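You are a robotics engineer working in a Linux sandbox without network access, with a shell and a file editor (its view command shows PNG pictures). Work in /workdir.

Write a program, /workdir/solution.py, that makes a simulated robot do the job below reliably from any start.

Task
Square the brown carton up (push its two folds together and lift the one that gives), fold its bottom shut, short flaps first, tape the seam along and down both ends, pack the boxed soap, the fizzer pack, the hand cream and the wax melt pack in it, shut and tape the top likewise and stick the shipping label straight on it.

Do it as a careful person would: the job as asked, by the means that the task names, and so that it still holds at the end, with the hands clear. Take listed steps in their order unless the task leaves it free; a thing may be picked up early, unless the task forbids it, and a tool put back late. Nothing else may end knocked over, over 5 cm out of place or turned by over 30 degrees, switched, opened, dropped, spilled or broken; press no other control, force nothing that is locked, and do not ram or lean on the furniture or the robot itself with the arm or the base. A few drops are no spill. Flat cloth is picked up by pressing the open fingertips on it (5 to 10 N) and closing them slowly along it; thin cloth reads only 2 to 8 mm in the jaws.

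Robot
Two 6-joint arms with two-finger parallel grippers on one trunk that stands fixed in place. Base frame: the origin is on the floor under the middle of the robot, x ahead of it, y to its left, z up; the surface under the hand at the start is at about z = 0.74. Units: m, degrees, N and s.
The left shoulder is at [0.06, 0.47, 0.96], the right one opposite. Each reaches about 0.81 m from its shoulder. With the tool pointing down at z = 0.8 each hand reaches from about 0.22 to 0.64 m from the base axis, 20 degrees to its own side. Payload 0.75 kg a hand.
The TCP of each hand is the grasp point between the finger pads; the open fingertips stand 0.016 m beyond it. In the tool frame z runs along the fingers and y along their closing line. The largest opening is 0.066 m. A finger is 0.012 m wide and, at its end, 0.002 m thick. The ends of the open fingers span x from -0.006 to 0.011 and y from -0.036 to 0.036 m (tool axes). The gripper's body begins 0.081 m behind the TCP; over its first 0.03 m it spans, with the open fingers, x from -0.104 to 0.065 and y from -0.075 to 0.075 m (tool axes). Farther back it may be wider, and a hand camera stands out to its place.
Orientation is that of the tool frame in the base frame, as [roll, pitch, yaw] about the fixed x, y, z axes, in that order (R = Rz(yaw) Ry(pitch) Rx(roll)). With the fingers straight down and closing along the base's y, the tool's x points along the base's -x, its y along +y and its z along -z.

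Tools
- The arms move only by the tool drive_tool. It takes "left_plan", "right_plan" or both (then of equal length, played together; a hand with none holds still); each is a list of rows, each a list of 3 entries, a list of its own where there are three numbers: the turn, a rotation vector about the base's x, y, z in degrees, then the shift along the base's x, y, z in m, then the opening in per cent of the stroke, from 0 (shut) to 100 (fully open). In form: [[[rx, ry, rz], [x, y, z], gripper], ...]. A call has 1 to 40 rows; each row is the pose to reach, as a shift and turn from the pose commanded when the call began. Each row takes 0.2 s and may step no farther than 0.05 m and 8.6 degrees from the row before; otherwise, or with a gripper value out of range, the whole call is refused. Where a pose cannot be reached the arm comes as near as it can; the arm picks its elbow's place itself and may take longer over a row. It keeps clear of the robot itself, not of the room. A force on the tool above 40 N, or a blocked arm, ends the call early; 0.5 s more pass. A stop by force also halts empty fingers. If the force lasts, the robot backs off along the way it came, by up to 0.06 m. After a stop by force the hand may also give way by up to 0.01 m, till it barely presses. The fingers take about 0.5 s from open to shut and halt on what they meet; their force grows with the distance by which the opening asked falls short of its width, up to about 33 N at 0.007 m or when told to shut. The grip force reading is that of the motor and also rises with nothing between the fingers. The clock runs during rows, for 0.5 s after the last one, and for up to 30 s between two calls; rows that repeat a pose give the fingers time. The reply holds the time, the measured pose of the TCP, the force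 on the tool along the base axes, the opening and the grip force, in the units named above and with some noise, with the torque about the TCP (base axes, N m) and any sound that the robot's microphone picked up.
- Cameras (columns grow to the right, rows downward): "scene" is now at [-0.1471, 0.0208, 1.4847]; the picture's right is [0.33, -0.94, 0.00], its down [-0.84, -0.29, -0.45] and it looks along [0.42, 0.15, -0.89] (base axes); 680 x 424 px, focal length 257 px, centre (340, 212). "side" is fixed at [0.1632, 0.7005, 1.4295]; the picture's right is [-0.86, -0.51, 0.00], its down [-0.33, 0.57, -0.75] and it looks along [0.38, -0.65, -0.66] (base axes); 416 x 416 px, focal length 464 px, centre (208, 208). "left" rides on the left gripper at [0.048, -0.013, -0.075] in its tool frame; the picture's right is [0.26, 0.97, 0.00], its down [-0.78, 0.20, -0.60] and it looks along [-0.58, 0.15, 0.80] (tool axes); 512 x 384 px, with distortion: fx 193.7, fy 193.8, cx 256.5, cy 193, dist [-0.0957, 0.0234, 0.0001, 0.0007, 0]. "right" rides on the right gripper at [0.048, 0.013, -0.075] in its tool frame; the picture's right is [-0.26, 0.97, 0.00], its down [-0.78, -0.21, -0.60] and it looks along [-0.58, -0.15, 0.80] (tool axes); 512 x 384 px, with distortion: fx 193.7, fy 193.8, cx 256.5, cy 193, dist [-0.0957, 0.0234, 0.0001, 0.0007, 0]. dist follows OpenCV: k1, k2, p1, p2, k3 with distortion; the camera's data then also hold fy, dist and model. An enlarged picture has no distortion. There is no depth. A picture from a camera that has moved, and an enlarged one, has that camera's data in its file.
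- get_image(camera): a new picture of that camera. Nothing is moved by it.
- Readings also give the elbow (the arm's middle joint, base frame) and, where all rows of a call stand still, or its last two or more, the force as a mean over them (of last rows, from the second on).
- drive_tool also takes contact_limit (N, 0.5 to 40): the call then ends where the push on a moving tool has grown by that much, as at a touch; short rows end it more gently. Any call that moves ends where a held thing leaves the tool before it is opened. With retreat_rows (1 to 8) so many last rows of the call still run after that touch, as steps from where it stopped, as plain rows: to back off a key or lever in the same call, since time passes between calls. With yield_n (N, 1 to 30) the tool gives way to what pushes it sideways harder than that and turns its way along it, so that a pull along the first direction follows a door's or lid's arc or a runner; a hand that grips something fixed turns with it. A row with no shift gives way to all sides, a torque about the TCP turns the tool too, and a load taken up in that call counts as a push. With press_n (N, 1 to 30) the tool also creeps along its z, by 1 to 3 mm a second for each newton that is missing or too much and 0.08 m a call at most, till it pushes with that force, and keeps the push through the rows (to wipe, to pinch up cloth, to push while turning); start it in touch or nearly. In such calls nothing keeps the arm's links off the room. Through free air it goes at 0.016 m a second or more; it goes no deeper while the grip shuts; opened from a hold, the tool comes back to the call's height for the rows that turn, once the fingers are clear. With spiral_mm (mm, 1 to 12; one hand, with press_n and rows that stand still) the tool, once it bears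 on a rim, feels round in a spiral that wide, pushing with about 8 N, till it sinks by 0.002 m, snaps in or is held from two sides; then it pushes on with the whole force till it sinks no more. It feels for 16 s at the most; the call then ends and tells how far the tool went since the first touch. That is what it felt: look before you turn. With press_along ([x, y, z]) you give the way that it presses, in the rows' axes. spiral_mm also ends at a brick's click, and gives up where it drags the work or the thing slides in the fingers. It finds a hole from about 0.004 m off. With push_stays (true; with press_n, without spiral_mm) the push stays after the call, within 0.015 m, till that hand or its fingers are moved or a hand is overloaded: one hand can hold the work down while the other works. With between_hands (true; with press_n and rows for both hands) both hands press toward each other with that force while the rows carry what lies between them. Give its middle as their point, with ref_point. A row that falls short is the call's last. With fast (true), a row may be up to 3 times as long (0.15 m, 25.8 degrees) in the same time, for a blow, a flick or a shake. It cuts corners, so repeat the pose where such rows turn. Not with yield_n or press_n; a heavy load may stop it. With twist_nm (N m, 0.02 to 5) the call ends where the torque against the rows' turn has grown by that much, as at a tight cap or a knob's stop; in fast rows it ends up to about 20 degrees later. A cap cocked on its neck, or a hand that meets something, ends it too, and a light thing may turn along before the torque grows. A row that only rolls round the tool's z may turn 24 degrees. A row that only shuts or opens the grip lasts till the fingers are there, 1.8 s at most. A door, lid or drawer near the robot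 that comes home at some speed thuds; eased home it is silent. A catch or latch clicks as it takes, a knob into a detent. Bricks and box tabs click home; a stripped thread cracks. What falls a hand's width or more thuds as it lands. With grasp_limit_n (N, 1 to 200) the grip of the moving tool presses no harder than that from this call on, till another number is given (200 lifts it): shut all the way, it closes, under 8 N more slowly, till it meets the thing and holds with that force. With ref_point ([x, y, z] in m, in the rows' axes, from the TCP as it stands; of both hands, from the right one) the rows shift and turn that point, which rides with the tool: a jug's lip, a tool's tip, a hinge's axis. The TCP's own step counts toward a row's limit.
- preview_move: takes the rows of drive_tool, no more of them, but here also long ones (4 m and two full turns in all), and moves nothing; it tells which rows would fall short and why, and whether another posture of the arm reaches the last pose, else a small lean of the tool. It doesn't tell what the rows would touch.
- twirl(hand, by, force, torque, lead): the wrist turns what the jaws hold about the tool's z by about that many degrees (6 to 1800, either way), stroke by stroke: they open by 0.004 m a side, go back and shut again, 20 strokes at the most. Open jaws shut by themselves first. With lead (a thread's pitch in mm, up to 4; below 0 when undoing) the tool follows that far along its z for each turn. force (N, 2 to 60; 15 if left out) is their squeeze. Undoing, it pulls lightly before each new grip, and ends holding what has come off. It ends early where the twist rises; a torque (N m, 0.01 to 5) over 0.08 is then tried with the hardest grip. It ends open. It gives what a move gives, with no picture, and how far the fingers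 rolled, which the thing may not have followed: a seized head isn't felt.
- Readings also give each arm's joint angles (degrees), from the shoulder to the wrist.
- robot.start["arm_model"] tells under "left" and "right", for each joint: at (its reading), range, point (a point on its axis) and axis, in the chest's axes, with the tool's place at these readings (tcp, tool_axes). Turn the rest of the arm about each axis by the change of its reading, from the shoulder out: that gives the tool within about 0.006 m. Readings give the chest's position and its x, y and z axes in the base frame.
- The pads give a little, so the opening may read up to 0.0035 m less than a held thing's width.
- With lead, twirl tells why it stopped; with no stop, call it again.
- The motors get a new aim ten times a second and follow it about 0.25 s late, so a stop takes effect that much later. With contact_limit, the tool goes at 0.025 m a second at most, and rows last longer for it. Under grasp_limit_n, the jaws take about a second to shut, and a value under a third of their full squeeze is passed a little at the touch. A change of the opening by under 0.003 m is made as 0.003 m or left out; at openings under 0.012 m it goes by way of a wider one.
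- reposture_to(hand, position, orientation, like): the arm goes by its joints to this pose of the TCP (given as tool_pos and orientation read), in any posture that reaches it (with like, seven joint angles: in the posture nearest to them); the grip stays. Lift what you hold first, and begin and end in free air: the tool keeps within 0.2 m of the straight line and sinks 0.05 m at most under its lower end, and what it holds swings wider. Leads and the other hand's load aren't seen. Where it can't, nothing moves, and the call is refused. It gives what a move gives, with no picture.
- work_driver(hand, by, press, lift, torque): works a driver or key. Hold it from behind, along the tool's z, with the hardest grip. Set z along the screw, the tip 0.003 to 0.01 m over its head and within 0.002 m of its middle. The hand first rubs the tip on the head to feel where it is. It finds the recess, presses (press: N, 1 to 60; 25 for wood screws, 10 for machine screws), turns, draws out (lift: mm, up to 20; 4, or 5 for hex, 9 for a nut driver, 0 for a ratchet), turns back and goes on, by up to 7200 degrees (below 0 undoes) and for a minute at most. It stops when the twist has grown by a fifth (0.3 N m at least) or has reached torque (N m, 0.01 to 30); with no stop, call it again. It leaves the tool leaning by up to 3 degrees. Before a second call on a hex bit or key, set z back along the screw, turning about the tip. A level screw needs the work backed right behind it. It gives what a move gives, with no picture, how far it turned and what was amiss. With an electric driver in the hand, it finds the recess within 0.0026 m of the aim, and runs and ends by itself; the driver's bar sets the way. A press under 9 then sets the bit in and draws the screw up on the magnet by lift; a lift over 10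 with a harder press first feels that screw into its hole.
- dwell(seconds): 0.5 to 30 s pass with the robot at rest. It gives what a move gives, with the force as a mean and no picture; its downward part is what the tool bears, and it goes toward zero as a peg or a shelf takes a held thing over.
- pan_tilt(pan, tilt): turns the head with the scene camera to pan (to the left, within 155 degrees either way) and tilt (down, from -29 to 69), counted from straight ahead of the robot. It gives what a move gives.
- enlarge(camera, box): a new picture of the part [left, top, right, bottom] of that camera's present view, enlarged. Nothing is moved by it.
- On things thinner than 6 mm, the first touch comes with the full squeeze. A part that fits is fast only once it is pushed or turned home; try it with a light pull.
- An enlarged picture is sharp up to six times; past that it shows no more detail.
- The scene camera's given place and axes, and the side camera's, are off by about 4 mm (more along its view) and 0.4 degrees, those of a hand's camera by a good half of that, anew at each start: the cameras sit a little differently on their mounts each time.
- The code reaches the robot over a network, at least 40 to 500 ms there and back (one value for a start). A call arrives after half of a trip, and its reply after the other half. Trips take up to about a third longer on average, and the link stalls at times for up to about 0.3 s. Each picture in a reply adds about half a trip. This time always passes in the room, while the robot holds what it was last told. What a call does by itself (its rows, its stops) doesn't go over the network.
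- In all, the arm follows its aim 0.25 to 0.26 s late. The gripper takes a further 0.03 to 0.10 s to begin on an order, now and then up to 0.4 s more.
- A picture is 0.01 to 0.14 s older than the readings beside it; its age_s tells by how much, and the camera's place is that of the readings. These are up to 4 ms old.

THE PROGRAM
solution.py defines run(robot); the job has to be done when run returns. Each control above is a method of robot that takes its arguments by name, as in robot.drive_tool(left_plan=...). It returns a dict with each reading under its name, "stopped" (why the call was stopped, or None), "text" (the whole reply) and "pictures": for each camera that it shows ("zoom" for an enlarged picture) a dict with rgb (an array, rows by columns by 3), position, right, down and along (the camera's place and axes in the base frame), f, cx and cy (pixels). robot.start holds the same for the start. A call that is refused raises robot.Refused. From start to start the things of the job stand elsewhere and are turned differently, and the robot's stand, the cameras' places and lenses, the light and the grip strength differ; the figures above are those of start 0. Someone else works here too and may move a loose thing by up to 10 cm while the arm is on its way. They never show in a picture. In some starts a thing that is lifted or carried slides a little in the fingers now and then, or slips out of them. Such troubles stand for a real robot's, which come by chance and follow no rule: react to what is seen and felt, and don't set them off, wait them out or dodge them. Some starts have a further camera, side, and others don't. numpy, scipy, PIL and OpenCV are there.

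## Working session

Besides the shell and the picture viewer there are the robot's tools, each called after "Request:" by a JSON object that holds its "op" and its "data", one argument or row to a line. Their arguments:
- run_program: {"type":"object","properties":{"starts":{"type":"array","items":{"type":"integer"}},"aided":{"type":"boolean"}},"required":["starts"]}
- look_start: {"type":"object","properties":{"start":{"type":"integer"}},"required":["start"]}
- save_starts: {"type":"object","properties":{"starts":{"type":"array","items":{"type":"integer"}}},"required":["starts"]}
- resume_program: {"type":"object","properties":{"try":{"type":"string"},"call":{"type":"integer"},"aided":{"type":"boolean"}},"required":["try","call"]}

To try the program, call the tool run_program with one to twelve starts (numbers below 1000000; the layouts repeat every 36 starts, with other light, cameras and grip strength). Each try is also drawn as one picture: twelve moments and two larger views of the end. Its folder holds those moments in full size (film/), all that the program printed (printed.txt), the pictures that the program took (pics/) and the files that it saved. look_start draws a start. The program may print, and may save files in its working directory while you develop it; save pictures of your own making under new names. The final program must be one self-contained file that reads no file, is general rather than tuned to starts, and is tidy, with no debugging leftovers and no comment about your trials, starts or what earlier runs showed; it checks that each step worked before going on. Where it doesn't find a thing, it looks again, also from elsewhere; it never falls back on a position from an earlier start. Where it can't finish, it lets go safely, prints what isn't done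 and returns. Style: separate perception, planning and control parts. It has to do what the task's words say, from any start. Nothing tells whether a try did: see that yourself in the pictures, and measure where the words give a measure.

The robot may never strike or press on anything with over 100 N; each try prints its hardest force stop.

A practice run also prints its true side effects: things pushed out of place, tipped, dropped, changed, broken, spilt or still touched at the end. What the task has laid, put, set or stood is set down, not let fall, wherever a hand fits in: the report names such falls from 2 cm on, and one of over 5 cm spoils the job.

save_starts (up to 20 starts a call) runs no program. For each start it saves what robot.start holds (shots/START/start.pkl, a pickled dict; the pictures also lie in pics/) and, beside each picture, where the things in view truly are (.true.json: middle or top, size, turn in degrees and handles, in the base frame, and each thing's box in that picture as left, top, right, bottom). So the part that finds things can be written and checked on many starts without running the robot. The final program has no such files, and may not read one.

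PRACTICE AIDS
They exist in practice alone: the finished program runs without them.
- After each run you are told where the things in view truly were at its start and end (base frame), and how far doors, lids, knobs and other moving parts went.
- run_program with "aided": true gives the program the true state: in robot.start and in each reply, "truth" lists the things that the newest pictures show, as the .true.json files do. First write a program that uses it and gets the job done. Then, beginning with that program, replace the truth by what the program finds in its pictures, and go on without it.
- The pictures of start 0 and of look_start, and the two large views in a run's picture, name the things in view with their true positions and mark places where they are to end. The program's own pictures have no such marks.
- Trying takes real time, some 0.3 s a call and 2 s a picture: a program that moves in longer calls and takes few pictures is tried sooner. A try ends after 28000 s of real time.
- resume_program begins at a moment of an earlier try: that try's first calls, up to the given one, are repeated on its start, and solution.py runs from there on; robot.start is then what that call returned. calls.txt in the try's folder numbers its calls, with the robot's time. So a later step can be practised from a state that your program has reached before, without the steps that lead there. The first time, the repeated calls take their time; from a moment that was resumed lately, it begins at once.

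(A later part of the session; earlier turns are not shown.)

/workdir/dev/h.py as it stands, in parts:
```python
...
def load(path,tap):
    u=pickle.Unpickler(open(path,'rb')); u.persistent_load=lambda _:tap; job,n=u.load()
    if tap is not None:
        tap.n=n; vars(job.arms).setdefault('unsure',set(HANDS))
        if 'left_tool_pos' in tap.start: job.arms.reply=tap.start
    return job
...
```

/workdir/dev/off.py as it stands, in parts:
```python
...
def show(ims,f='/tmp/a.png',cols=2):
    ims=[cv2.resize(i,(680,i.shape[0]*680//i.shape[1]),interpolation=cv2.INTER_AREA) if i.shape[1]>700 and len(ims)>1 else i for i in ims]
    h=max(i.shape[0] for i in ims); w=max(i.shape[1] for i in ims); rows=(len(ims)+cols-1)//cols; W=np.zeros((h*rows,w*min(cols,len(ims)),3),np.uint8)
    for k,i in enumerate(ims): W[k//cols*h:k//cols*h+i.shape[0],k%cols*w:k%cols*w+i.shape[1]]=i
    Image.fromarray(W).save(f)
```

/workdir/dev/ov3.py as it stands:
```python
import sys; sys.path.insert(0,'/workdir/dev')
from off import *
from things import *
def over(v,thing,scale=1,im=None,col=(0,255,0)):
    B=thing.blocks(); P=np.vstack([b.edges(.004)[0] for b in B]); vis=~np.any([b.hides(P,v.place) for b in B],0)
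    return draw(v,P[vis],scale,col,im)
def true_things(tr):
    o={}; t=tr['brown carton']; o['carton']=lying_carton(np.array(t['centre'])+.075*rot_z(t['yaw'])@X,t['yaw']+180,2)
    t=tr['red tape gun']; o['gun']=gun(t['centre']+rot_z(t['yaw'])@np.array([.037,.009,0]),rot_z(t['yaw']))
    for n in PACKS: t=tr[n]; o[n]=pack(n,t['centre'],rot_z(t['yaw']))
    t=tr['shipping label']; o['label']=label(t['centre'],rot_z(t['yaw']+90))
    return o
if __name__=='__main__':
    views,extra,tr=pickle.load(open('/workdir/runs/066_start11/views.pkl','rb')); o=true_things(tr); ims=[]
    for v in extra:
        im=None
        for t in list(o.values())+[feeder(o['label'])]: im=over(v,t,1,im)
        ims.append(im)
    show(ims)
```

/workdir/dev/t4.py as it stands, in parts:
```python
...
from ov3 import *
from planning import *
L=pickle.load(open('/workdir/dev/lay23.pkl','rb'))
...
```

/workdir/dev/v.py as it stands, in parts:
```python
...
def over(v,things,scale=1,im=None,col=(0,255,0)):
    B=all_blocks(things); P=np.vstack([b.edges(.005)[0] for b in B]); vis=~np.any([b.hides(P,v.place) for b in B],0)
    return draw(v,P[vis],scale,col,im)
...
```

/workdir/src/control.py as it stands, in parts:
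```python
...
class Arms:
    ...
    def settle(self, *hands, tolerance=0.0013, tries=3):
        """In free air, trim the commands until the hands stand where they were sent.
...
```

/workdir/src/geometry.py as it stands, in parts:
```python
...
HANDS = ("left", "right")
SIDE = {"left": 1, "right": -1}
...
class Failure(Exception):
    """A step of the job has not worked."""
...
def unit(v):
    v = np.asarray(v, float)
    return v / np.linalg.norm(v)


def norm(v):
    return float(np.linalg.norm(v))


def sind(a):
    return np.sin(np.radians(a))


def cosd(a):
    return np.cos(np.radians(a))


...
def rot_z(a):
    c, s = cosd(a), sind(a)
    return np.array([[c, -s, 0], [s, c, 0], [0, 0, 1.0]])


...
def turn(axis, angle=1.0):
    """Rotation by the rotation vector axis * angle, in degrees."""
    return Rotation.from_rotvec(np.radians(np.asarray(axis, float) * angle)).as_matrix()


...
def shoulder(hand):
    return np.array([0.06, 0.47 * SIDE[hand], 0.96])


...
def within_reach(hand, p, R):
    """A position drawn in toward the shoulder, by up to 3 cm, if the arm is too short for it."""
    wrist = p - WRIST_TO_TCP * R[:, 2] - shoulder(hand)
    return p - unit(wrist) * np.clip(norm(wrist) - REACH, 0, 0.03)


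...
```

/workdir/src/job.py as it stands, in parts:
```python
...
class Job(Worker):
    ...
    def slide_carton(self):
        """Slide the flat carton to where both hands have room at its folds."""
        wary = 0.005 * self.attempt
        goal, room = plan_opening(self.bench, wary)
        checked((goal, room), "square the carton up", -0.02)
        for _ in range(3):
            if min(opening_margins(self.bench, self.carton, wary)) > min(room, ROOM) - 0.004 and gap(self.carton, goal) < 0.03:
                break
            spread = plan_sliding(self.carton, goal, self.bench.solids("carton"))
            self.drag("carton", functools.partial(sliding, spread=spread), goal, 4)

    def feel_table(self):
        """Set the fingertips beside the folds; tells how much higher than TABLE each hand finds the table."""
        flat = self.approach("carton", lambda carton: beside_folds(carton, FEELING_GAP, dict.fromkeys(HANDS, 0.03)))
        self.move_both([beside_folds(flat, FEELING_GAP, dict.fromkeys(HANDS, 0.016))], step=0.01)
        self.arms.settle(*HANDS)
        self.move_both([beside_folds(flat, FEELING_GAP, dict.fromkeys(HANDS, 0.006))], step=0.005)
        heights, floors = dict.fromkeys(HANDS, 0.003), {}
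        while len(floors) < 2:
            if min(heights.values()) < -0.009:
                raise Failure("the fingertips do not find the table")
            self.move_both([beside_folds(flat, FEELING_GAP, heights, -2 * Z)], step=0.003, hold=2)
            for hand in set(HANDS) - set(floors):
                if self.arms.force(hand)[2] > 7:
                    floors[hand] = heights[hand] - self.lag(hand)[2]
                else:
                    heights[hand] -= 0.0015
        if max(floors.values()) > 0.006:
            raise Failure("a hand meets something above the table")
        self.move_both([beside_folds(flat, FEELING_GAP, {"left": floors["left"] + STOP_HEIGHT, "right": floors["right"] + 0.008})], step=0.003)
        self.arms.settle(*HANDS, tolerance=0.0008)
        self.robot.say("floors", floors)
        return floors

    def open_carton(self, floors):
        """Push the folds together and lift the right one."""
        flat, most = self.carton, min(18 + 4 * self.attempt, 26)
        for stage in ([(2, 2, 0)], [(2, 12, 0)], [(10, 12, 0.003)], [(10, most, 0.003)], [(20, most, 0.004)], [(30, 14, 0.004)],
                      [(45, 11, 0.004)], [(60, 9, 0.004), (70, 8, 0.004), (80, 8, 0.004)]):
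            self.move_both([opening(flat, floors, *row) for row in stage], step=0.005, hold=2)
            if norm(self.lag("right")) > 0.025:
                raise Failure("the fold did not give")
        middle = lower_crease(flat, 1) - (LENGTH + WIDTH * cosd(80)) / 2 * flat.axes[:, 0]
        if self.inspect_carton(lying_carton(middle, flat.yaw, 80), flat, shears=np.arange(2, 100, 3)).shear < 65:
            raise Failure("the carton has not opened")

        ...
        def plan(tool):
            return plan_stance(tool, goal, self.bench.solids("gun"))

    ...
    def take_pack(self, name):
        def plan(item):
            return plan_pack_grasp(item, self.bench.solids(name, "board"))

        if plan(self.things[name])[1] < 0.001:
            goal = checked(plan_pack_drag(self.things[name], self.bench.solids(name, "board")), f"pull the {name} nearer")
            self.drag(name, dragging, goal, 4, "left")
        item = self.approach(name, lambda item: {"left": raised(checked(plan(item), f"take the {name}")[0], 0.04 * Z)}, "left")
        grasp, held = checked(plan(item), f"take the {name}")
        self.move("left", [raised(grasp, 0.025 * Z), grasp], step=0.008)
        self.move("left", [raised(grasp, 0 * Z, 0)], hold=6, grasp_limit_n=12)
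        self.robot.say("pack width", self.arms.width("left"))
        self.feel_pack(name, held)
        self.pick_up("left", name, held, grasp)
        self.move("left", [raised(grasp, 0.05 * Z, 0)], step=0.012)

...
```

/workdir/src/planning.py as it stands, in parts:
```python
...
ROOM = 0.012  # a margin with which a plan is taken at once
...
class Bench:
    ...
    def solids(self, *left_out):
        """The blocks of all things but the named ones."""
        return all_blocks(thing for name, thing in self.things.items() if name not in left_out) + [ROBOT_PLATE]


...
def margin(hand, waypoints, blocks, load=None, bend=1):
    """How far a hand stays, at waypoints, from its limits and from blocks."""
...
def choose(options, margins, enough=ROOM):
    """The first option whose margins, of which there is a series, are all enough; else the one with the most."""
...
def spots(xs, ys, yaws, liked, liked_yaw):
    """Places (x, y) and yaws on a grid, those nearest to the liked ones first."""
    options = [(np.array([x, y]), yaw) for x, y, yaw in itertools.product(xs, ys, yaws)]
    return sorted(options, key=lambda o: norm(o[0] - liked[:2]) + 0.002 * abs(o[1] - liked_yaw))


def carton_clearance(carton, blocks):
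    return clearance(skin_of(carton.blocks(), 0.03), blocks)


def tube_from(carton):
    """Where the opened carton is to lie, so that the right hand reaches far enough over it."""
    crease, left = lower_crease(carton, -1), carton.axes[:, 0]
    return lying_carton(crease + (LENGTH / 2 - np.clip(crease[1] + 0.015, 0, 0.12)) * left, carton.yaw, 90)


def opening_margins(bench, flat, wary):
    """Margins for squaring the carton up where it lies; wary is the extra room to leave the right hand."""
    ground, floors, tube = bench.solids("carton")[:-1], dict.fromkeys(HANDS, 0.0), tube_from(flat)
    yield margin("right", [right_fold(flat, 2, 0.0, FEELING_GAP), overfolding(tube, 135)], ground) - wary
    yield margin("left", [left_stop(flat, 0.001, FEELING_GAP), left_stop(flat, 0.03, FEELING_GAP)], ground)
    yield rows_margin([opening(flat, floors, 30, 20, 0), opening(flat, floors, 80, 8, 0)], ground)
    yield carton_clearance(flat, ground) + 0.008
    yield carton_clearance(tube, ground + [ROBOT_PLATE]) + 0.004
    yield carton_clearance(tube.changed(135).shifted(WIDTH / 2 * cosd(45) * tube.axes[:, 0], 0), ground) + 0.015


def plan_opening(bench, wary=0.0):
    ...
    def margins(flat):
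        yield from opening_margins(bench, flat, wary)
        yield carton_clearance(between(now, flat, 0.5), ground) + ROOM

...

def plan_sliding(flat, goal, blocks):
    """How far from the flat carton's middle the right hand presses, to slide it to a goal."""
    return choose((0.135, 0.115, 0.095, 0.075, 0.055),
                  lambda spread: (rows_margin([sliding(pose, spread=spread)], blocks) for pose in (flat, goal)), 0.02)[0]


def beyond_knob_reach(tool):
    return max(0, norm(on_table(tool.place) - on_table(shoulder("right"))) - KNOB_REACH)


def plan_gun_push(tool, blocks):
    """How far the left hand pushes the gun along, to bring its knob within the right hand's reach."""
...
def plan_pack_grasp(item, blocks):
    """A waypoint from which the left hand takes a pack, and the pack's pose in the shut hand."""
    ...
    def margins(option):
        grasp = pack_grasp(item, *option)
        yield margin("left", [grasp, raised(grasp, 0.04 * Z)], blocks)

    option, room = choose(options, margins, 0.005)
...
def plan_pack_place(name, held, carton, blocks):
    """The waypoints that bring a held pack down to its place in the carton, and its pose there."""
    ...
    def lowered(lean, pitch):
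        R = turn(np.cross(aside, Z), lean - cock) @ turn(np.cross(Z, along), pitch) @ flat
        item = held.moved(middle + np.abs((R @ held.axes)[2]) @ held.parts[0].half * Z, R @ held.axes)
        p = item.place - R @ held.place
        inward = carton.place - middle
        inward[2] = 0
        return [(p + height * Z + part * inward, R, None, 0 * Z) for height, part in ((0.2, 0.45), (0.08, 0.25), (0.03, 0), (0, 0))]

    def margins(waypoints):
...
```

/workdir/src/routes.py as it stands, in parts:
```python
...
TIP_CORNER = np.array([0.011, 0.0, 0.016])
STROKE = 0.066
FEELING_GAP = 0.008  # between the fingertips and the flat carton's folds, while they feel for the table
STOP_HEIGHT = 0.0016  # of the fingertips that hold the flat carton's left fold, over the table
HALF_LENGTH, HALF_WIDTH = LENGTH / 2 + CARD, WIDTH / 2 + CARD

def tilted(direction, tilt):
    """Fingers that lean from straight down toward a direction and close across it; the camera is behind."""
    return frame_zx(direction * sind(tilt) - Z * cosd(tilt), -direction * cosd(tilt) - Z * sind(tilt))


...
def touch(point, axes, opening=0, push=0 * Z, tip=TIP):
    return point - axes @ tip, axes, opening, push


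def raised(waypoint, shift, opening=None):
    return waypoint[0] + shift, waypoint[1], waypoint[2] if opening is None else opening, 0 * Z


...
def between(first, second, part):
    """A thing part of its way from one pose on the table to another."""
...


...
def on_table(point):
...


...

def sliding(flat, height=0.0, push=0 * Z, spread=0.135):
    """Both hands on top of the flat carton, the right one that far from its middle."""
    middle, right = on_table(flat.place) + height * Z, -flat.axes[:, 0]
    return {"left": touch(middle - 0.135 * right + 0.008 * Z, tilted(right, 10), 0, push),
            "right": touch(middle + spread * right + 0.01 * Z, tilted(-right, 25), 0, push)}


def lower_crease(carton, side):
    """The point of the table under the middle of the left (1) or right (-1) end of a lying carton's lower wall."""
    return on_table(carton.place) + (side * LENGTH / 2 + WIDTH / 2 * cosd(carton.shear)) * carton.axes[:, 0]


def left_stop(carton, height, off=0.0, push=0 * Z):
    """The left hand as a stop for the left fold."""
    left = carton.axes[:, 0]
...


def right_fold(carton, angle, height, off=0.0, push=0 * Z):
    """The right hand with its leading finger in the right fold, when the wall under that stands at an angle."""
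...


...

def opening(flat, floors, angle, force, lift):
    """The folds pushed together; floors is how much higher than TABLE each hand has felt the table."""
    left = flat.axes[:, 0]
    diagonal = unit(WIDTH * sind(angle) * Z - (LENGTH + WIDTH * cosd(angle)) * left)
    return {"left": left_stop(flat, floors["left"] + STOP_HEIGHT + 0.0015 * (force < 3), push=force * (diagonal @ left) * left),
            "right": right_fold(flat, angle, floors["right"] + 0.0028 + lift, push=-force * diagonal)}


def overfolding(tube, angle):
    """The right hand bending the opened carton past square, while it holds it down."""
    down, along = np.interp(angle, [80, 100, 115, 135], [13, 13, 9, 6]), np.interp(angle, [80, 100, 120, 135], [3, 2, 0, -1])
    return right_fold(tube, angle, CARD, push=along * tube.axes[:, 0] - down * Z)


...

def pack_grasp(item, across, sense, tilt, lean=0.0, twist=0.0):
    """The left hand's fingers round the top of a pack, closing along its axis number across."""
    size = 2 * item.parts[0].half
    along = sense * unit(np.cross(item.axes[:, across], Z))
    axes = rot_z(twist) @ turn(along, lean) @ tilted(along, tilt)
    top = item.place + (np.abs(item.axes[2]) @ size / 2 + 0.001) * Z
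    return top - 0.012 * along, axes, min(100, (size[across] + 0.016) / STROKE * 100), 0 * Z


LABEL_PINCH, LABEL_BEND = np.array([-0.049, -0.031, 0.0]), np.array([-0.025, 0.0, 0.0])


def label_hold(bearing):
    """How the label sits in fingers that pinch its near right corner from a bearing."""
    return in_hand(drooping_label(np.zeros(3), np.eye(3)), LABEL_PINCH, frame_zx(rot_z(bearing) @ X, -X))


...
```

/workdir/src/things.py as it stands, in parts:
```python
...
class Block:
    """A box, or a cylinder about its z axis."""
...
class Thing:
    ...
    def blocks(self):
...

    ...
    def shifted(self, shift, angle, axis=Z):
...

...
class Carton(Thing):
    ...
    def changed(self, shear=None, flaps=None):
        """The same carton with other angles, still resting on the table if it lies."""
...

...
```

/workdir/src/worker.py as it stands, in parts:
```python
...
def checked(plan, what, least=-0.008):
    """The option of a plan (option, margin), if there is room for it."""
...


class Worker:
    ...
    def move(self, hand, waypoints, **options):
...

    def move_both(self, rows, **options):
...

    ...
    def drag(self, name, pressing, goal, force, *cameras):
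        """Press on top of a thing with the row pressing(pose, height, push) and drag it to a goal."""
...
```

View /tmp/a.png

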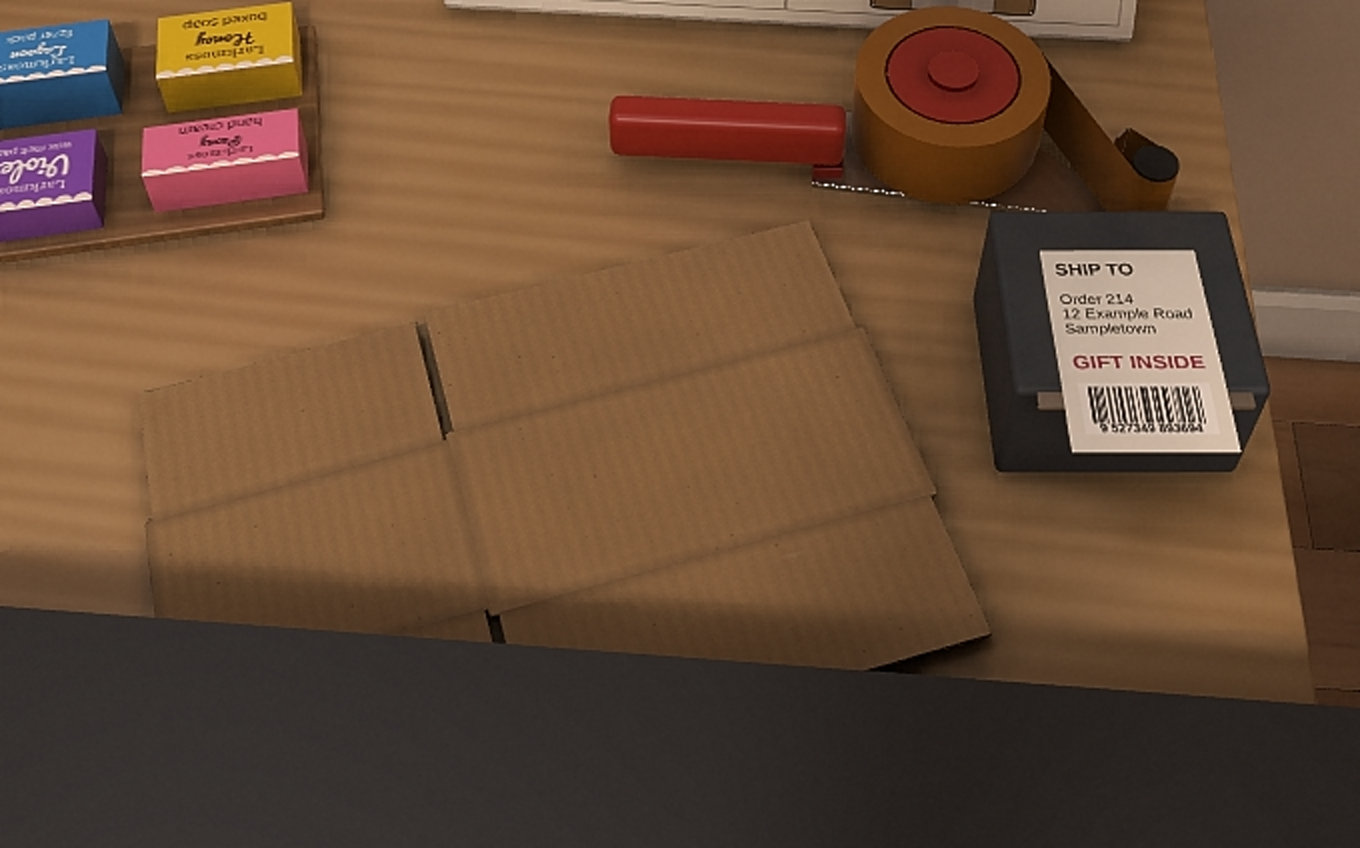

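```bash
cd /workdir && dev/t 090_start7 102 112 | sed -E 's/\[0\.[0-9]+, .*t0//; s/ w[0-9]+//g' | cut -c1-190;  echo; dev/t 090_start7 141 146 | sed -E 's/\[0\.[0-9]+, .*t0//; s/ w[0-9]+//g' | cut -c1-190; echo; W=150 dev/l 090_start6 53 125 | cut -c1-110
```

```text
[102] L p[382.2,313.4,758.1] lag[1.2,0.7,-0.1] push[0,0,0] F[3,-1,-3] R p[299.9,-43.6,772.3] lag[-1.3,0.4,-0.8] push[0,0,0] F[2,2,-2] | lew=2
[103] L p[383.3,313.8,757.8] lag[0.1,0.2,0.2] push[0,0,0] F[2,-1,-3] R p[297.9,-43.1,772.2] lag[0.7,-0.1,-0.6] push[0,0,0] F[1,3,-3] | lew=2
[104] R p[297.6,-43.4,771.7] lag[1.0,0.2,-0.2] push[0,0,0] F[0,0,-3] | lew=2
[105] L p[381.2,305.2,759.1] lag[0.4,1.0,0.4] push[0,-2,0] F[4,0,-4] R p[302.3,-34.2,774.0] lag[-1.8,-1.1,-2.4] push[0,2,0] F[-3,-4,2] | lew=2
[106] L p[381.4,305.1,758.9] lag[0.2,1.2,-0.9] push[-3,-12,0] F[0,13,9] R p[302.1,-33.7,774.0] lag[-1.6,-1.6,-2.4] push[3,12,0] F[-4,-14,3] | lew=2
[107] L p[381.5,304.9,758.9] lag[0.1,1.4,-0.9] push[-3,-12,0] F[0,13,9] R p[300.4,-32.7,793.7] lag[0.6,-0.5,1.7] push[3,12,-1] F[-2,-10,-3] | lew=3
[108] L p[381.6,304.8,758.8] lag[-0.0,1.5,-0.8] push[-6,-25,0] F[3,27,10] R p[300.6,-31.3,796.5] lag[0.4,-1.9,-1.1] push[6,25,-2] F[-4,-22,-4] | babf=2 lew=10
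[109] L p[381.9,304.4,759.0] lag[-0.3,1.9,-0.9] push[-6,-25,0] F[5,26,11] R p[300.0,-30.9,806.5] lag[2.5,4.3,15.2] push[6,25,-4] F[-2,-18,-10] | babf=10 lew=8
[110] L p[372.7,289.6,758.9] lag[8.9,16.6,-0.9] push[-3,-13,0] F[-3,6,6] R p[293.5,-0.6,850.6] lag[11.5,-16.0,-4.4] push[3,13,-3] F[1,0,-3] | lew=2
[111] L p[372.6,289.7,758.9] lag[9.0,16.6,-0.9] push[-2,-10,0] F[-1,2,6] R p[299.9,16.8,880.7] lag[10.3,-11.2,-2.3] push[2,10,-3] F[-2,-3,-1] | lew=2
[112] L p[374.3,292.6,757.7] lag[7.2,13.7,0.3] push[-2,-7,0] F[-1,1,2] R p[323.0,85.3,918.7] lag[5.1,-4.4,4.0] push[2,7,-4] F[-1,-2,1] | lew=2

[141] L p[394.9,339.3,757.3] lag[2.3,1.0,1.0] push[0,0,0] F[2,-2,-2] R p[301.7,-14.5,772.1] lag[1.9,-0.3,-0.2] push[0,0,0] F[3,5,-2] | lew=2 riw=2
[142] L p[396.9,340.5,758.3] lag[0.3,-0.3,-0.0] push[0,0,0] F[4,-1,-3] R p[303.2,-13.6,774.2] lag[0.4,-1.3,-2.3] push[0,0,0] F[2,4,-3] | lew=2 riw=2
[143] L p[394.4,331.1,759.7] lag[0.7,1.4,0.1] push[-1,-2,0] F[4,0,-3] R p[308.2,-3.8,777.1] lag[-2.5,-3.2,-5.1] push[1,2,0] F[-3,-4,3] | lew=2 riw=2
[144] L p[385.9,314.1,759.0] lag[9.2,18.4,-0.7] push[-3,-12,0] F[0,1,2] R p[304.4,8.3,782.6] lag[1.2,-15.3,-10.7] push[3,12,0] F[-1,-4,0] | lew=2 riw=2
[145] L p[385.8,314.0,758.9] lag[9.3,18.5,-0.6] push[-3,-12,0] F[-1,2,3] R p[303.8,9.0,805.5] lag[2.4,-13.8,-9.8] push[3,12,-1] F[0,1,-3] | lew=2 riw=2
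[146] L p[372.1,289.7,758.9] lag[23.1,42.9,-0.6] push[-7,-25,0] F[0,1,1] R p[298.1,25.6,818.6] lag[8.1,-30.5,-22.9] push[7,25,-2] F[1,2,-2] | lew=2 riw=2

[53] == 1 square the carton up
[53] plan square the carton up 9 (0.350,0.080,0.746 y90.0) sh2 fl[0, 0, 0, 0]
[57] track carton 2 (0.400,0.041,0.746 y90.0) sh2 fl[0, 0, 0, 0] | true [0.403, 0.115, 0.742] y-90.0 t0 lew=2
[62] track carton 9 (0.358,0.079,0.746 y90.9) sh2 fl[0, 0, 0, 0] | true [0.359, 0.152, 0.742] y-89.0 t0 lew=2
[67] track carton 1 (0.358,0.078,0.746 y90.7) sh2 fl[0, 0, 0, 0] | true [0.359, 0.152, 0.742] y-89.0 t0 lew=2
[81] floors {'left': (0.0029573512721143267), 'right': (0.0001241048702757012)}
[88] TROUBLE Traceback (most recent call last):
[95] seek carton (0.366,0.085,0.746 y91.3) sh2 fl[0, 0, 0, 0] | true [0.366, 0.158, 0.742] y-89.0 t0
[95] plan square the carton up 4 (0.350,0.080,0.746 y90.0) sh2 fl[0, 0, 0, 0]
[101] track carton 0 (0.366,0.085,0.746 y91.3) sh2 fl[0, 0, 0, 0] | true [0.366, 0.158, 0.742] y-89.0 t0 lew=2
[115] floors {'left': (0.0031113171625324317), 'right': (-4.965782651067136e-05)}
[124] seek carton (0.362,0.148,0.817 y89.8) sh80 fl[0, 0, 0, 0] | true [0.364, 0.155, 0.742] y-90.0 t0 lew=82 
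```

```bash
cd /workdir && cat > dev/q <<'E'
#!/bin/bash
dev/t $1 $2 $3 | sed -E 's/\[0\.[0-9]+, .* t[0-9]+//; s/ w[0-9]+//g; s/push//g' | cut -c1-${W:-190}
E
chmod +x dev/q; dev/q 090_start6 80 88; echo; dev/q 090_start6 116 121; for r in 087_start0 087_start3 087_start5 087_start9 090_start9; do n=$(grep floors runs/$r/dev.log | head -1 | cut -d']' -f1 | tr -d '['); echo $r $(grep floors runs/$r/dev.log | grep -o -E "'(left|right)': np.float64\(-?0.[0-9]{4}" | tr -d "'" | sed 's/np.float64(//'); dev/q $r $((n+3)) $((n+5)); done
```

```text
[80] L p[354.8,282.3,755.7] lag[1.9,-0.9,1.4] [0,0,0] F[1,-1,-4] R p[361.3,-85.3,771.2] lag[-0.1,-0.5,-0.5] [0,0,0] F[2,3,-2] |  lew=2
[81] L p[357.7,280.8,759.3] lag[-1.0,0.6,-2.2] [0,0,0] F[3,-1,-2] |  lew=2
[82] L p[358.1,272.7,761.1] lag[-1.3,0.8,-2.5] [0,-2,0] F[0,3,0] R p[362.0,-77.3,773.0] lag[-0.9,-0.4,-2.3] [0,2,0] F[-3,-6,2] |  lew=2
[83] L p[358.9,271.7,761.0] lag[-2.1,1.8,-3.9] [0,-12,0] F[-6,16,12] R p[362.1,-77.0,772.8] lag[-1.0,-0.7,-2.1] [0,12,0] F[-1,-13,3] |  lew=2
[84] L p[359.3,271.2,761.0] lag[-2.5,2.3,-3.9] [0,-12,0] F[-5,15,9] R p[359.7,-76.6,791.6] lag[1.3,1.1,2.9] [0,12,-1] F[0,-11,-3] |  lew=2
[85] L p[360.0,270.4,761.0] lag[-3.2,3.1,-3.9] [0,-18,0] F[-4,21,13] R p[359.4,-77.1,793.4] lag[1.6,1.6,1.1] [0,18,-1] F[0,-19,-4] |  lew=2
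[86] L p[360.3,270.4,760.9] lag[-3.5,3.0,-3.8] [0,-18,0] F[-2,21,11] R p[361.1,-74.1,816.7] lag[-0.1,5.4,4.0] [0,18,-3] F[1,-18,-2] |  lew=2
[87] L p[360.4,270.9,760.9] lag[-3.6,2.6,-3.8] [0,-14,0] F[-4,17,11] R p[362.7,-70.3,836.7] lag[-1.9,11.9,8.6] [0,14,-3] F[-1,-22,0] |  lew=2
[88] L p[361.8,273.4,760.6] lag[-5.0,0.1,-3.5] [0,-10,0] F[-4,19,15] R p[375.0,-60.4,869.6] lag[-14.4,24.9,8.0] [0,10,-3] F[-1,-25,4] |  lew=2

[116] L p[360.9,280.6,759.1] lag[2.2,-0.9,-0.4] [0,-2,0] F[0,1,-2] R p[371.4,-68.8,771.9] lag[-0.6,-2.6,-1.4] [0,2,0] F[-3,-6,2] |  lew=2
[117] L p[362.8,280.3,758.1] lag[0.3,-0.6,-0.8] [0,-12,0] F[-2,11,4] R p[371.1,-68.4,772.3] lag[-0.3,-3.0,-1.9] [0,12,0] F[-3,-16,4] |  lew=2
[118] L p[362.9,280.1,758.1] lag[0.2,-0.4,-0.8] [0,-12,0] F[-5,14,8] R p[368.7,-67.3,793.1] lag[2.1,-1.9,1.2] [0,12,-1] F[0,-11,-3] |  lew=5
[119] L p[363.4,278.9,758.1] lag[-0.3,0.7,-0.8] [0,-22,0] F[0,22,6] R p[369.0,-66.5,795.2] lag[1.8,-2.8,-0.9] [0,22,-2] F[1,-21,0] |  lew=11
[120] L p[363.4,278.9,758.0] lag[-0.3,0.7,-0.7] [0,-22,0] F[0,22,4] R p[368.6,-58.8,823.1] lag[2.0,-3.7,-2.5] [0,22,-3] F[1,-19,2] |  lew=22
[121] L p[363.3,278.9,757.6] lag[-0.2,0.7,-0.4] [0,-14,0] F[-2,13,6] R p[368.5,-48.0,847.3] lag[1.9,-4.1,-2.2] [0,14,-3] F[0,-12,1] |  lew=32
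087_start0 left: 0.0018 right: -0.0006
[80] L p[357.6,236.5,756.9] lag[1.3,2.9,-0.9] [-1,-12,0] F[-2,12,5] R p[315.9,-107.5,792.8] lag[0.4,0.5,0.9] [1,12,-1] F[-2,-9,-3] |  lew=7
[81] L p[358.3,235.2,756.8] lag[0.6,4.2,-0.8] [-2,-18,0] F[0,17,3] R p[315.9,-106.8,794.6] lag[0.4,-0.2,-0.9] [2,18,-1] F[-2,-16,-2] |  lew=11
[82] L p[358.2,235.2,756.7] lag[0.6,4.2,-0.7] [-2,-18,0] F[-1,17,4] R p[316.1,-99.9,819.9] lag[1.1,-0.3,0.1] [2,18,-3] F[-2,-15,0] |  lew=21
087_start3 left: 0.0031 right: 0.0003
[79] L p[339.1,174.4,758.3] lag[-1.8,1.7,-1.0] [0,-12,0] F[0,12,2] R p[337.9,-172.4,794.1] lag[-0.6,-0.4,0.7] [0,12,-1] F[0,-11,-3] |  lew=10
[80] L p[339.1,174.4,758.2] lag[-1.8,1.7,-0.9] [0,-18,0] F[-3,19,4] R p[338.0,-171.8,795.0] lag[-0.7,-1.0,-0.2] [0,18,-1] F[0,-18,-2] |  lew=11
[81] L p[338.7,174.2,758.1] lag[-1.4,1.9,-0.7] [0,-18,0] F[-2,19,1] R p[337.8,-164.8,822.2] lag[-0.5,-1.2,-1.2] [0,18,-3] F[0,-18,1] |  lew=22
087_start5 right: -0.0008 left: 0.0013
[81] L p[357.8,169.7,757.0] lag[-2.3,1.6,-1.5] [-1,-12,0] F[-1,14,1] R p[325.2,-175.7,791.7] lag[0.8,-0.7,1.8] [1,12,-1] F[0,-13,-3] |  lew=10
[82] L p[357.9,169.4,757.0] lag[-2.4,1.9,-1.5] [-2,-18,0] F[-1,20,4] R p[325.7,-175.2,793.5] lag[0.3,-1.2,-0.0] [2,18,-1] F[-2,-18,-2] |  lew=11
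[83] L p[358.1,169.2,756.8] lag[-2.6,2.1,-1.3] [-2,-18,0] F[-1,19,3] R p[326.5,-167.9,820.8] lag[0.1,-1.7,-1.0] [2,18,-3] F[-1,-17,1] |  lew=22
087_start9 left: 0.0039 right: 0.0006
[84] L p[376.1,295.0,758.9] lag[-1.9,-0.2,-0.8] [-1,-12,0] F[0,14,6] R p[329.9,-49.6,792.6] lag[2.2,-2.1,2.4] [1,12,-1] F[0,-10,-3] |  lew=7
[85] L p[376.6,293.8,758.9] lag[-2.4,1.0,-0.8] [-2,-18,0] F[4,18,6] R p[329.1,-49.0,794.6] lag[3.1,-2.6,0.5] [2,18,-1] F[-1,-17,-1] |  lew=10
[86] L p[376.8,293.6,758.7] lag[-2.6,1.2,-0.6] [-2,-18,0] F[2,19,7] R p[330.3,-42.8,820.5] lag[2.7,-2.1,0.9] [2,18,-3] F[-2,-17,0] |  lew=20
090_start9 left: 0.0047 right: 0.0022
[85] L p[374.7,294.3,757.4] lag[-0.2,1.3,1.5] [-1,-12,0] F[-1,13,2] R p[330.4,-51.4,794.7] lag[2.0,0.5,2.0] [1,12,-1] F[-1,-13,-2] |  lew=10
[86] L p[374.8,294.2,757.3] lag[-0.3,1.4,1.6] [-2,-18,0] F[2,18,4] R p[330.9,-51.3,795.2] lag[1.5,0.4,1.4] [2,18,-1] F[0,-15,0] |  lew=10
[87] L p[374.9,294.1,757.2] lag[-0.4,1.5,1.7] [-2,-18,0] F[3,19,4] R p[331.2,-43.2,822.8] lag[2.0,-0.9,0.0] [2,18,-3] F[-1,-16,0] |  lew=21
```

```bash
cd /workdir && n=$(grep -n "== 8" runs/090_start9/dev.log | cut -d'[' -f2 | cut -d']' -f1); W=110 dev/l 090_start9 $n 999 | grep -v -E "track carton" | tail -52; echo; n=$(grep -n "== 8" runs/090_start6/dev.log | cut -d'[' -f2 | cut -d']' -f1); W=110 dev/l 090_start6 $n 999 | grep -v -E "track carton" | head -42
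```

```text
[361] packed off [3.106 4.043 0. ]
[361] plan pull the hand cream nearer 10 (0.700,0.376,0.764 y81.4)
[364] track hand cream 2 (0.759,0.367,0.764 y82.1) | true [0.755 0.367 0.764] y-98.0 t0
[370] track hand cream 1 (0.700,0.375,0.764 y81.4) | true [0.697 0.375 0.764] y-98.0 t0
[370] plan take the hand cream 10 
[373] track hand cream 6 (0.698,0.378,0.764 y82.1) | true [0.697 0.375 0.764] y-98.0 t0
[373] plan take the hand cream 11 
[375] pack width 0.0402
[376] plan put the hand cream in 5 
[381] hold hand cream 28
[382] plan put the hand cream in 4 
[384] set down 0.0 [ 0.003 -0.001 0.001]
[389] packed off [-4.238 -4.827 0. ]
[389] plan pull the wax melt pack nearer 6 (0.684,0.281,0.761 y82.3)
[392] track wax melt pack 1 (0.742,0.263,0.761 y82.3) | true [0.739 0.263 0.761] y-98.0 t0
[398] track wax melt pack 6 (0.687,0.278,0.761 y81.5) | true [0.684 0.278 0.761] y-99.0 t0
[398] plan take the wax melt pack 10 
[401] track wax melt pack 0 (0.688,0.278,0.761 y81.5) | true [0.684 0.278 0.761] y-99.0 t0
[401] plan take the wax melt pack 10 
[403] pack width 0.0
[403] TROUBLE Traceback (most recent call last):
[412] seek wax melt pack (0.717,0.277,0.761 y80.3) | true [0.714 0.277 0.761] y-100.0 t0
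[412] track wax melt pack 32 (0.717,0.277,0.761 y80.3) | true [0.714 0.277 0.761] y-100.0 t0
[412] plan pull the wax melt pack nearer 8 (0.679,0.288,0.761 y80.3)
[416] track wax melt pack 0 (0.717,0.277,0.761 y80.3) | true [0.714 0.277 0.761] y-100.0 t0
[422] track wax melt pack 8 (0.684,0.286,0.761 y79.5) | true [0.681 0.286 0.761] y-101.0 t0
[422] plan take the wax melt pack 11 
[425] track wax melt pack 0 (0.685,0.286,0.761 y79.5) | true [0.681 0.286 0.761] y-101.0 t0
[425] plan take the wax melt pack 11 
[427] pack width 0.0
[427] TROUBLE Traceback (most recent call last):
[436] seek wax melt pack (0.715,0.285,0.761 y79.9) | true [0.712 0.285 0.761] y-101.0 t0
[436] track wax melt pack 31 (0.715,0.285,0.761 y79.9) | true [0.712 0.285 0.761] y-101.0 t0
[436] plan pull the wax melt pack nearer 5 (0.677,0.296,0.761 y79.9)
[440] track wax melt pack 1 (0.715,0.285,0.761 y79.9) | true [0.712 0.285 0.761] y-101.0 t0
[446] track wax melt pack 5 (0.682,0.294,0.761 y79.9) | true [0.679 0.294 0.761] y-101.0 t0
[446] plan take the wax melt pack 6 
[449] track wax melt pack 0 (0.682,0.294,0.761 y79.9) | true [0.679 0.294 0.761] y-101.0 t0
[449] plan take the wax melt pack 6 
[451] pack width 0.0
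[451] TROUBLE Traceback (most recent call last):
[460] seek wax melt pack (0.716,0.290,0.761 y78.3) | true [0.713 0.29 0.761] y-102.0 t0
[460] track wax melt pack 37 (0.716,0.290,0.761 y78.3) | true [0.713 0.29 0.761] y-102.0 t0
[460] plan pull the wax melt pack nearer 8 (0.677,0.300,0.761 y78.3)
[466] track wax melt pack 0 (0.716,0.290,0.761 y78.3) | true [0.713 0.29 0.761] y-102.0 t0
[472] track wax melt pack 7 (0.682,0.299,0.761 y79.1) | true [0.679 0.299 0.761] y-102.0 t0
[472] plan take the wax melt pack 5 
[475] track wax melt pack 0 (0.682,0.299,0.761 y79.1) | true [0.679 0.299 0.761] y-102.0 t0
[475] plan take the wax melt pack 5 
[477] pack width 0.0
[477] TROUBLE Traceback (most recent call last):
[483] FAILED

[282] seek carton (0.367,0.031,0.793 y50.2) sh91 fl[0, 0, -65, -60] | true [0.428, -0.021, 0.792] y-129.0 t90 
[282] == 8 pack the four things
[284] track gun 6 (0.603,-0.000,0.769 y-78.6) | true 
[284] plan take the hand cream 6 
[287] track hand cream 1 (0.438,0.395,0.764 y-4.5) | true [0.441 0.394 0.764] y-6.0 t0
[287] plan take the hand cream 6 
[289] pack width 0.0366
[290] plan put the hand cream in 5 
[293] hold hand cream 19
[294] plan put the hand cream in 5 
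[296] set down 0.0 [ 0.004 -0.003 0.001]
[301] packed off [-1.316 2.156 0. ]
[301] plan take the boxed soap 8 
[306] track boxed soap 1 (0.428,0.313,0.763 y-5.2) | true [0.431 0.312 0.763] y-6.0 t0
[306] plan take the boxed soap 8 
[308] pack width 0.0497
[309] plan put the boxed soap in 6 
[312] hold boxed soap 5
[313] plan put the boxed soap in 7 
[315] set down 0.0 [ 0.001 -0.003 0.001]
[320] packed off [2.235 0.225 0. ]
[320] plan take the wax melt pack 7 
[326] track wax melt pack 1 (0.542,0.382,0.761 y-5.2) | true [0.545 0.381 0.761] y-6.0 t0
[326] plan take the wax melt pack 6 
[328] pack width 0.055
[329] plan put the wax melt pack in -56 
[329] TROUBLE Traceback (most recent call last):
[342] track gun 0 (0.603,-0.000,0.769 y-78.8) | true 
[342] plan take the wax melt pack 6 
[347] track wax melt pack 18 (0.543,0.384,0.761 y-13.1) | true [0.546 0.382 0.761] y-14.0 t0
[347] plan take the wax melt pack 6 
[350] track wax melt pack 0 (0.543,0.384,0.761 y-13.1) | true [0.546 0.382 0.761] y-14.0 t0
[350] plan take the wax melt pack 6 
[352] pack width 0.0536
[353] plan put the wax melt pack in -56 
[353] TROUBLE Traceback (most recent call last):
[366] track gun 0 (0.603,-0.000,0.769 y-78.7) | true 
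[366] plan take the wax melt pack 6 
[369] track wax melt pack 7 (0.539,0.385,0.761 y-14.3) | true [0.542 0.384 0.761] y-15.0 t0
[369] plan take the wax melt pack 6 
[371] pack width 0.0536
[372] plan put the wax melt pack in -56 
```

```bash
cd /workdir && dev/q 090_start9 399 404 | cut -c1-90; dev/p <<'E'
s=sg('090_start9',401); it=s.things['wax melt pack']; job=load('/workdir/runs/090_start9/failed.pkl',None)
job.things.update(s.things); B=job.bench.solids('wax melt pack','board')
(g,held),room=plan_pack_grasp(it,B); print('grasp rel',(g[0]-it.place)@it.axes*1000,'tool axes in item\n',it.axes.T@g[1],g[2],room)
job=load('/workdir/runs/090_start6/failed.pkl',None); s=sg('090_start6',326); it=s.things['wax melt pack']; job.things.update(s.things); B=job.bench.solids('wax melt pack','board')
(g,held),room=plan_pack_grasp(it,B); print('grasp rel',(g[0]-it.place)@it.axes*1000,'tool axes in item\n',it.axes.T@g[1],g[2],room, fmt(job.things['carton']))
(way,item),room=plan_pack_place('wax melt pack',held,job.things['carton'],B); print(room)
for w in way: print(w[0],w[1][:,2],norm(w[0]-WRIST_TO_TCP*w[1][:,2]-shoulder('left')),REACH)
a=sg('090_start9',401); show([over(a.view,[a.things['wax melt pack']])])
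E
```

```text
[399] L p[689.1,287.5,815.7] lag[0.0,2.5,-0.7] [0,0,0] F[-6,1,0] |  lew=92
[402] L p[698.7,286.6,805.5] lag[-9.1,3.5,-30.5] [0,0,0] F[-12,4,20] |  lew=92
[403] L p[697.3,284.1,796.7] lag[-7.7,5.9,-21.7] [0,0,0] F[-8,0,11] |  lew=92
[404] L p[699.7,285.4,799.4] lag[-2.4,-1.3,-2.7] [0,0,0] F[6,0,0] |  lew=92
grasp rel [12. -0. 14.] tool axes in item
 [[ 0.8891  0.3304 -0.3169]
 [ 0.2072 -0.9077 -0.365 ]
 [-0.4082  0.2588 -0.8754]] 100 0.010256014721005841
grasp rel [12. -0. 14.] tool axes in item
 [[ 0.8517 -0.342  -0.3971]
 [-0.31   -0.9397  0.1445]
 [-0.4226  0.     -0.9063]] 100 0.00669892412213879 (0.368,0.030,0.793 y50.1) sh91 fl[0, 0, -65, -60]
-0.05597162160148113
[0.3768 0.0615 0.9913] [-0.0703  0.2625 -0.9624] 0.6099716216014811 0.604
[0.3808 0.0759 0.8713] [-0.0703  0.2625 -0.9624] 0.5677338151963038 0.604
[0.3857 0.0939 0.8213] [-0.0703  0.2625 -0.9624] 0.5495611343216037 0.604
[0.3857 0.0939 0.7913] [-0.0703  0.2625 -0.9624] 0.5474425286131209 0.604
```

View /tmp/a.png

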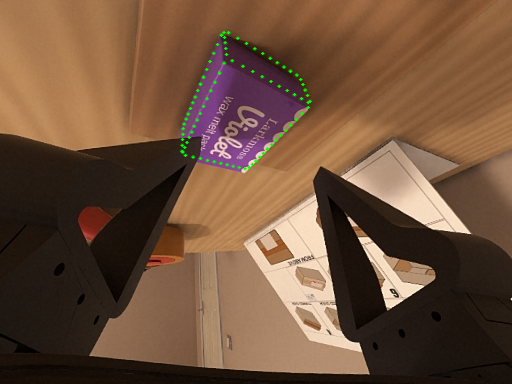

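```bash
cd /workdir && grep -n "def within_reach" -A8 src/geometry.py && dev/p <<'E'
# pack grasp
betw('routes','def pack_grasp','LABEL_PINCH, LABEL_BEND','''def pack_grasp(item, across, sense, tilt, lean=0.0, twist=0.0):
    """The left hand's fingers round the top of a pack, closing along its axis number across."""
    size = 2 * item.parts[0].half
    along = sense * unit(np.cross(item.axes[:, across], Z))
    axes = rot_z(twist) @ turn(along, lean) @ tilted(along, tilt)
    point = item.place + (np.abs(item.axes[2]) @ size / 2 - 0.009) * Z - 0.008 * along
    return touch(point, axes, min(100, (size[across] + 0.018) / STROKE * 100), tip=PAD)


def drawn_up(grasp, distance):
    """A waypoint above a grasp, in the plane of the pads."""
    closing = grasp[1][:, 1]
    return raised(grasp, distance * unit(Z - closing[2] * closing))


''')
sub('routes','STROKE = 0.066\n','PAD = np.array([0.0025, 0.0, 0.009])\nSTROKE = 0.066\n')
sub('planning','''        yield margin("left", [grasp, raised(grasp, 0.04 * Z)], blocks)
''','''        yield margin("left", [grasp, drawn_up(grasp, 0.04)], blocks)
        yield margin("left", [grasp, drawn_up(grasp, 0.008)], item.blocks()) + 0.0005
''')
sub('job','''{"left": raised(checked(plan(item), f"take the {name}")[0], 0.04 * Z)}''','''{"left": drawn_up(checked(plan(item), f"take the {name}")[0], 0.04)}''')
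sub('job','''        self.move("left", [raised(grasp, 0.025 * Z), grasp], step=0.008)
''','''        self.move("left", [drawn_up(grasp, 0.022)], step=0.008)
        self.arms.settle("left")
        self.move("left", [grasp], step=0.005)
        if self.lag("left")[2] < -0.009:
            raise Failure(f"the fingers have come down on the {name}")
''')
sub('job','''        if plan(self.things[name])[1] < 0.001:''','''        if plan(self.things[name])[1] < 0.003:''')
# reach of the top waypoint
sub('planning','''        return [(p + height * Z + part * inward, R, None, 0 * Z) for height, part in ((0.2, 0.45), (0.08, 0.25), (0.03, 0), (0, 0))]
''','''        way = [within_reach("left", p + 0.2 * Z + 0.45 * inward, R, 0.005), p + 0.08 * Z + 0.25 * inward, p + 0.03 * Z, p]
        return [(point, R, None, 0 * Z) for point in way]
''')
# footprint, plate
sub('planning','''def tube_from(carton):''','''def footprint_clearance(carton, blocks):
    """How far a flat carton is from blocks as seen from above, however thin they are."""
    return carton_clearance(carton, [Block(block.centre, 2 * block.half + 0.3 * Z, block.axes, None, block.is_round) for block in blocks])


def opened(flat, shear):
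    """The flat carton opened to a shear, with its lower wall where it is."""
    return flat.changed(shear).shifted(WIDTH / 2 * (cosd(flat.shear) - cosd(shear)) * flat.axes[:, 0], 0)


def tube_from(carton):''')
sub('planning','''    yield carton_clearance(flat, ground) + 0.008
    yield carton_clearance(tube, ground + [ROBOT_PLATE]) + 0.004
    yield carton_clearance(tube.changed(135).shifted(WIDTH / 2 * cosd(45) * tube.axes[:, 0], 0), ground) + 0.015
''','''    yield footprint_clearance(flat, ground) + 0.008
    yield min(carton_clearance(carton, [ROBOT_PLATE]) for carton in (opened(flat, 15), opened(flat, 35), tube)) + 0.002
    yield min(carton_clearance(tube, ground) + 0.004, carton_clearance(opened(tube, 135), ground) + 0.015)
''')
sub('planning','yield carton_clearance(between(now, flat, 0.5), ground) + ROOM','yield footprint_clearance(between(now, flat, 0.5), ground) + 0.015')
betw('planning','def plan_sliding','def beyond_knob_reach','''def plan_sliding(flat, goal, blocks):
    """Where each hand presses on the flat carton, to slide it to a goal."""
    def spot_for(hand):
        options = itertools.product((0.135, 0.115, 0.095, 0.075, 0.055), (0, 0.02, 0.04))
        return choose(options, lambda spot: (margin(hand, [sliding(pose, spots=dict.fromkeys(HANDS, spot))[hand]], blocks)
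                                             for pose in (flat, goal)), 0.025)[0]

    return {hand: spot_for(hand) for hand in HANDS}


''')
betw('routes','def sliding','def lower_crease','''def sliding(flat, height=0.0, push=0 * Z, spots=None):
    """Both hands on top of the flat carton; a hand's spot is how far it is to its side of the middle, and ahead of that."""
    row = {}
    for hand, tilt, top in (("left", 10, 0.008), ("right", 25, 0.01)):
        outward, (aside, ahead) = SIDE[hand] * flat.axes[:, 0], spots[hand]
        point = on_table(flat.place) + aside * outward + ahead * flat.axes[:, 2] + (top + height) * Z
        row[hand] = touch(point, tilted(-outward, tilt), 0, push)
    return row


''')
sub('job','''            spread = plan_sliding(self.carton, goal, self.bench.solids("carton"))
            self.drag("carton", functools.partial(sliding, spread=spread), goal, 4)''','''            spots = plan_sliding(self.carton, goal, self.bench.solids("carton"))
            self.drag("carton", functools.partial(sliding, spots=spots), goal, 4)''')
# heights at the folds
betw('routes','def opening(','def overfolding','''def opening(flat, floors, angle, force, lift):
    """The folds pushed together; floors is how much higher than TABLE each hand has felt the table."""
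    left = flat.axes[:, 0]
    diagonal = unit(WIDTH * sind(angle) * Z - (LENGTH + WIDTH * cosd(angle)) * left)
    return {"left": left_stop(flat, floors["left"] + 0.0005, push=force * (diagonal @ left) * left - 3 * Z),
            "right": right_fold(flat, angle, floors["right"] + 0.0028 + lift, push=-force * diagonal)}


''')
sub('routes',"STOP_HEIGHT = 0.0016  # of the fingertips that hold the flat carton's left fold, over the table\n",'')
sub('job','''floors["left"] + STOP_HEIGHT, "right"''','''floors["left"] + 0.0025, "right"''')
betw('job','    def open_carton','            self.move_both([opening(flat, floors, *row) for row in stage]','''    def meet_folds(self, floors):
        """Set the left fingertips down at their fold, and bring the right ones against the very crease of theirs.

        Tells by how much the right hand had to be aimed higher for that.
        """
        flat, lift = self.carton, 0.0
        self.move("left", [left_stop(flat, floors["left"] + 0.003, push=-flat.axes[:, 0])], step=0.005)
        self.move("left", [left_stop(flat, floors["left"], push=-2 * flat.axes[:, 0] - 6 * Z)], step=0.003, hold=2)
        for _ in range(4):
            self.move("right", [opening(flat, floors, 2, 2, lift)["right"]], step=0.005, hold=2)
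            short = self.lag("right")[2] - lift + 0.001
            self.robot.say("short", short)
            if abs(short) < 0.0015:
                break
            lift += short
            self.move("right", [right_fold(flat, 2, floors["right"] + 0.0028 + lift, FEELING_GAP)], step=0.005)
        return lift

    def open_carton(self, floors):
        """Push the folds together and lift the right one."""
        flat, most = self.carton, min(18 + 4 * self.attempt, 26)
        for stage in ([(2, 12, self.meet_folds(floors))], [(10, 12, 0.003)], [(10, most, 0.003)], [(20, most, 0.004)], [(30, 14, 0.004)],
                      [(45, 11, 0.004)], [(60, 9, 0.004), (70, 8, 0.004), (80, 8, 0.004)]):
''')
E
grep -n "def within_reach" -A8 src/geometry.py; cat dev/t4.py
```

```text
133:def within_reach(hand, p, R):
134-    """A position drawn in toward the shoulder, by up to 3 cm, if the arm is too short for it."""
135-    wrist = p - WRIST_TO_TCP * R[:, 2] - shoulder(hand)
136-    return p - unit(wrist) * np.clip(norm(wrist) - REACH, 0, 0.03)
137-
138-
139-def nearest_posture(hand, p, R, like):
140-    options = postures(hand, p, R)
141-    if not options:
133:def within_reach(hand, p, R):
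134-    """A position drawn in toward the shoulder, by up to 3 cm, if the arm is too short for it."""
135-    wrist = p - WRIST_TO_TCP * R[:, 2] - shoulder(hand)
136-    return p - unit(wrist) * np.clip(norm(wrist) - REACH, 0, 0.03)
137-
138-
139-def nearest_posture(hand, p, R, like):
140-    options = postures(hand, p, R)
141-    if not options:
import sys,time; sys.path.insert(0,'/workdir/dev')
from ov3 import *
from planning import *
L=pickle.load(open('/workdir/dev/lay23.pkl','rb'))
for k in [int(a) for a in sys.argv[1:]] or range(23):
    o=dict(L[k]); clutter=o.pop('clutter'); b=Bench(o,o.pop('edge')); t0=time.time(); s=f'{k:2} '
    o['carton']=standing_carton((max(.335,b.edge+.085),.06),45,90).folded(0,-58)
    for n in sorted(PACKS,key=lambda n:norm(o[n].place-shoulder('left'))):
        (g,held),m=plan_pack_grasp(o[n],b.solids(n,'board')); s+=f'| {n[:4]} {m*1000:.0f} '
        if m<.002:
            goal,m=plan_pack_drag(o[n],b.solids(n,'board')); s+=f'drag {norm(goal.place-o[n].place):.2f} {m*1000:.0f} '; o[n]=goal; (g,held),m=plan_pack_grasp(o[n],b.solids(n,'board'))
        (w,it),m=plan_pack_place(n,held,o['carton'],b.solids(n)); o[n]=it; s+=f't{np.degrees(np.arccos(-g[1][2,2])):.0f} put t{np.degrees(np.arccos(-w[-1][1][2,2])):.0f} {m*1000:.0f} '
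    print(s,f'{time.time()-t0:.0f}s',flush=True)
```

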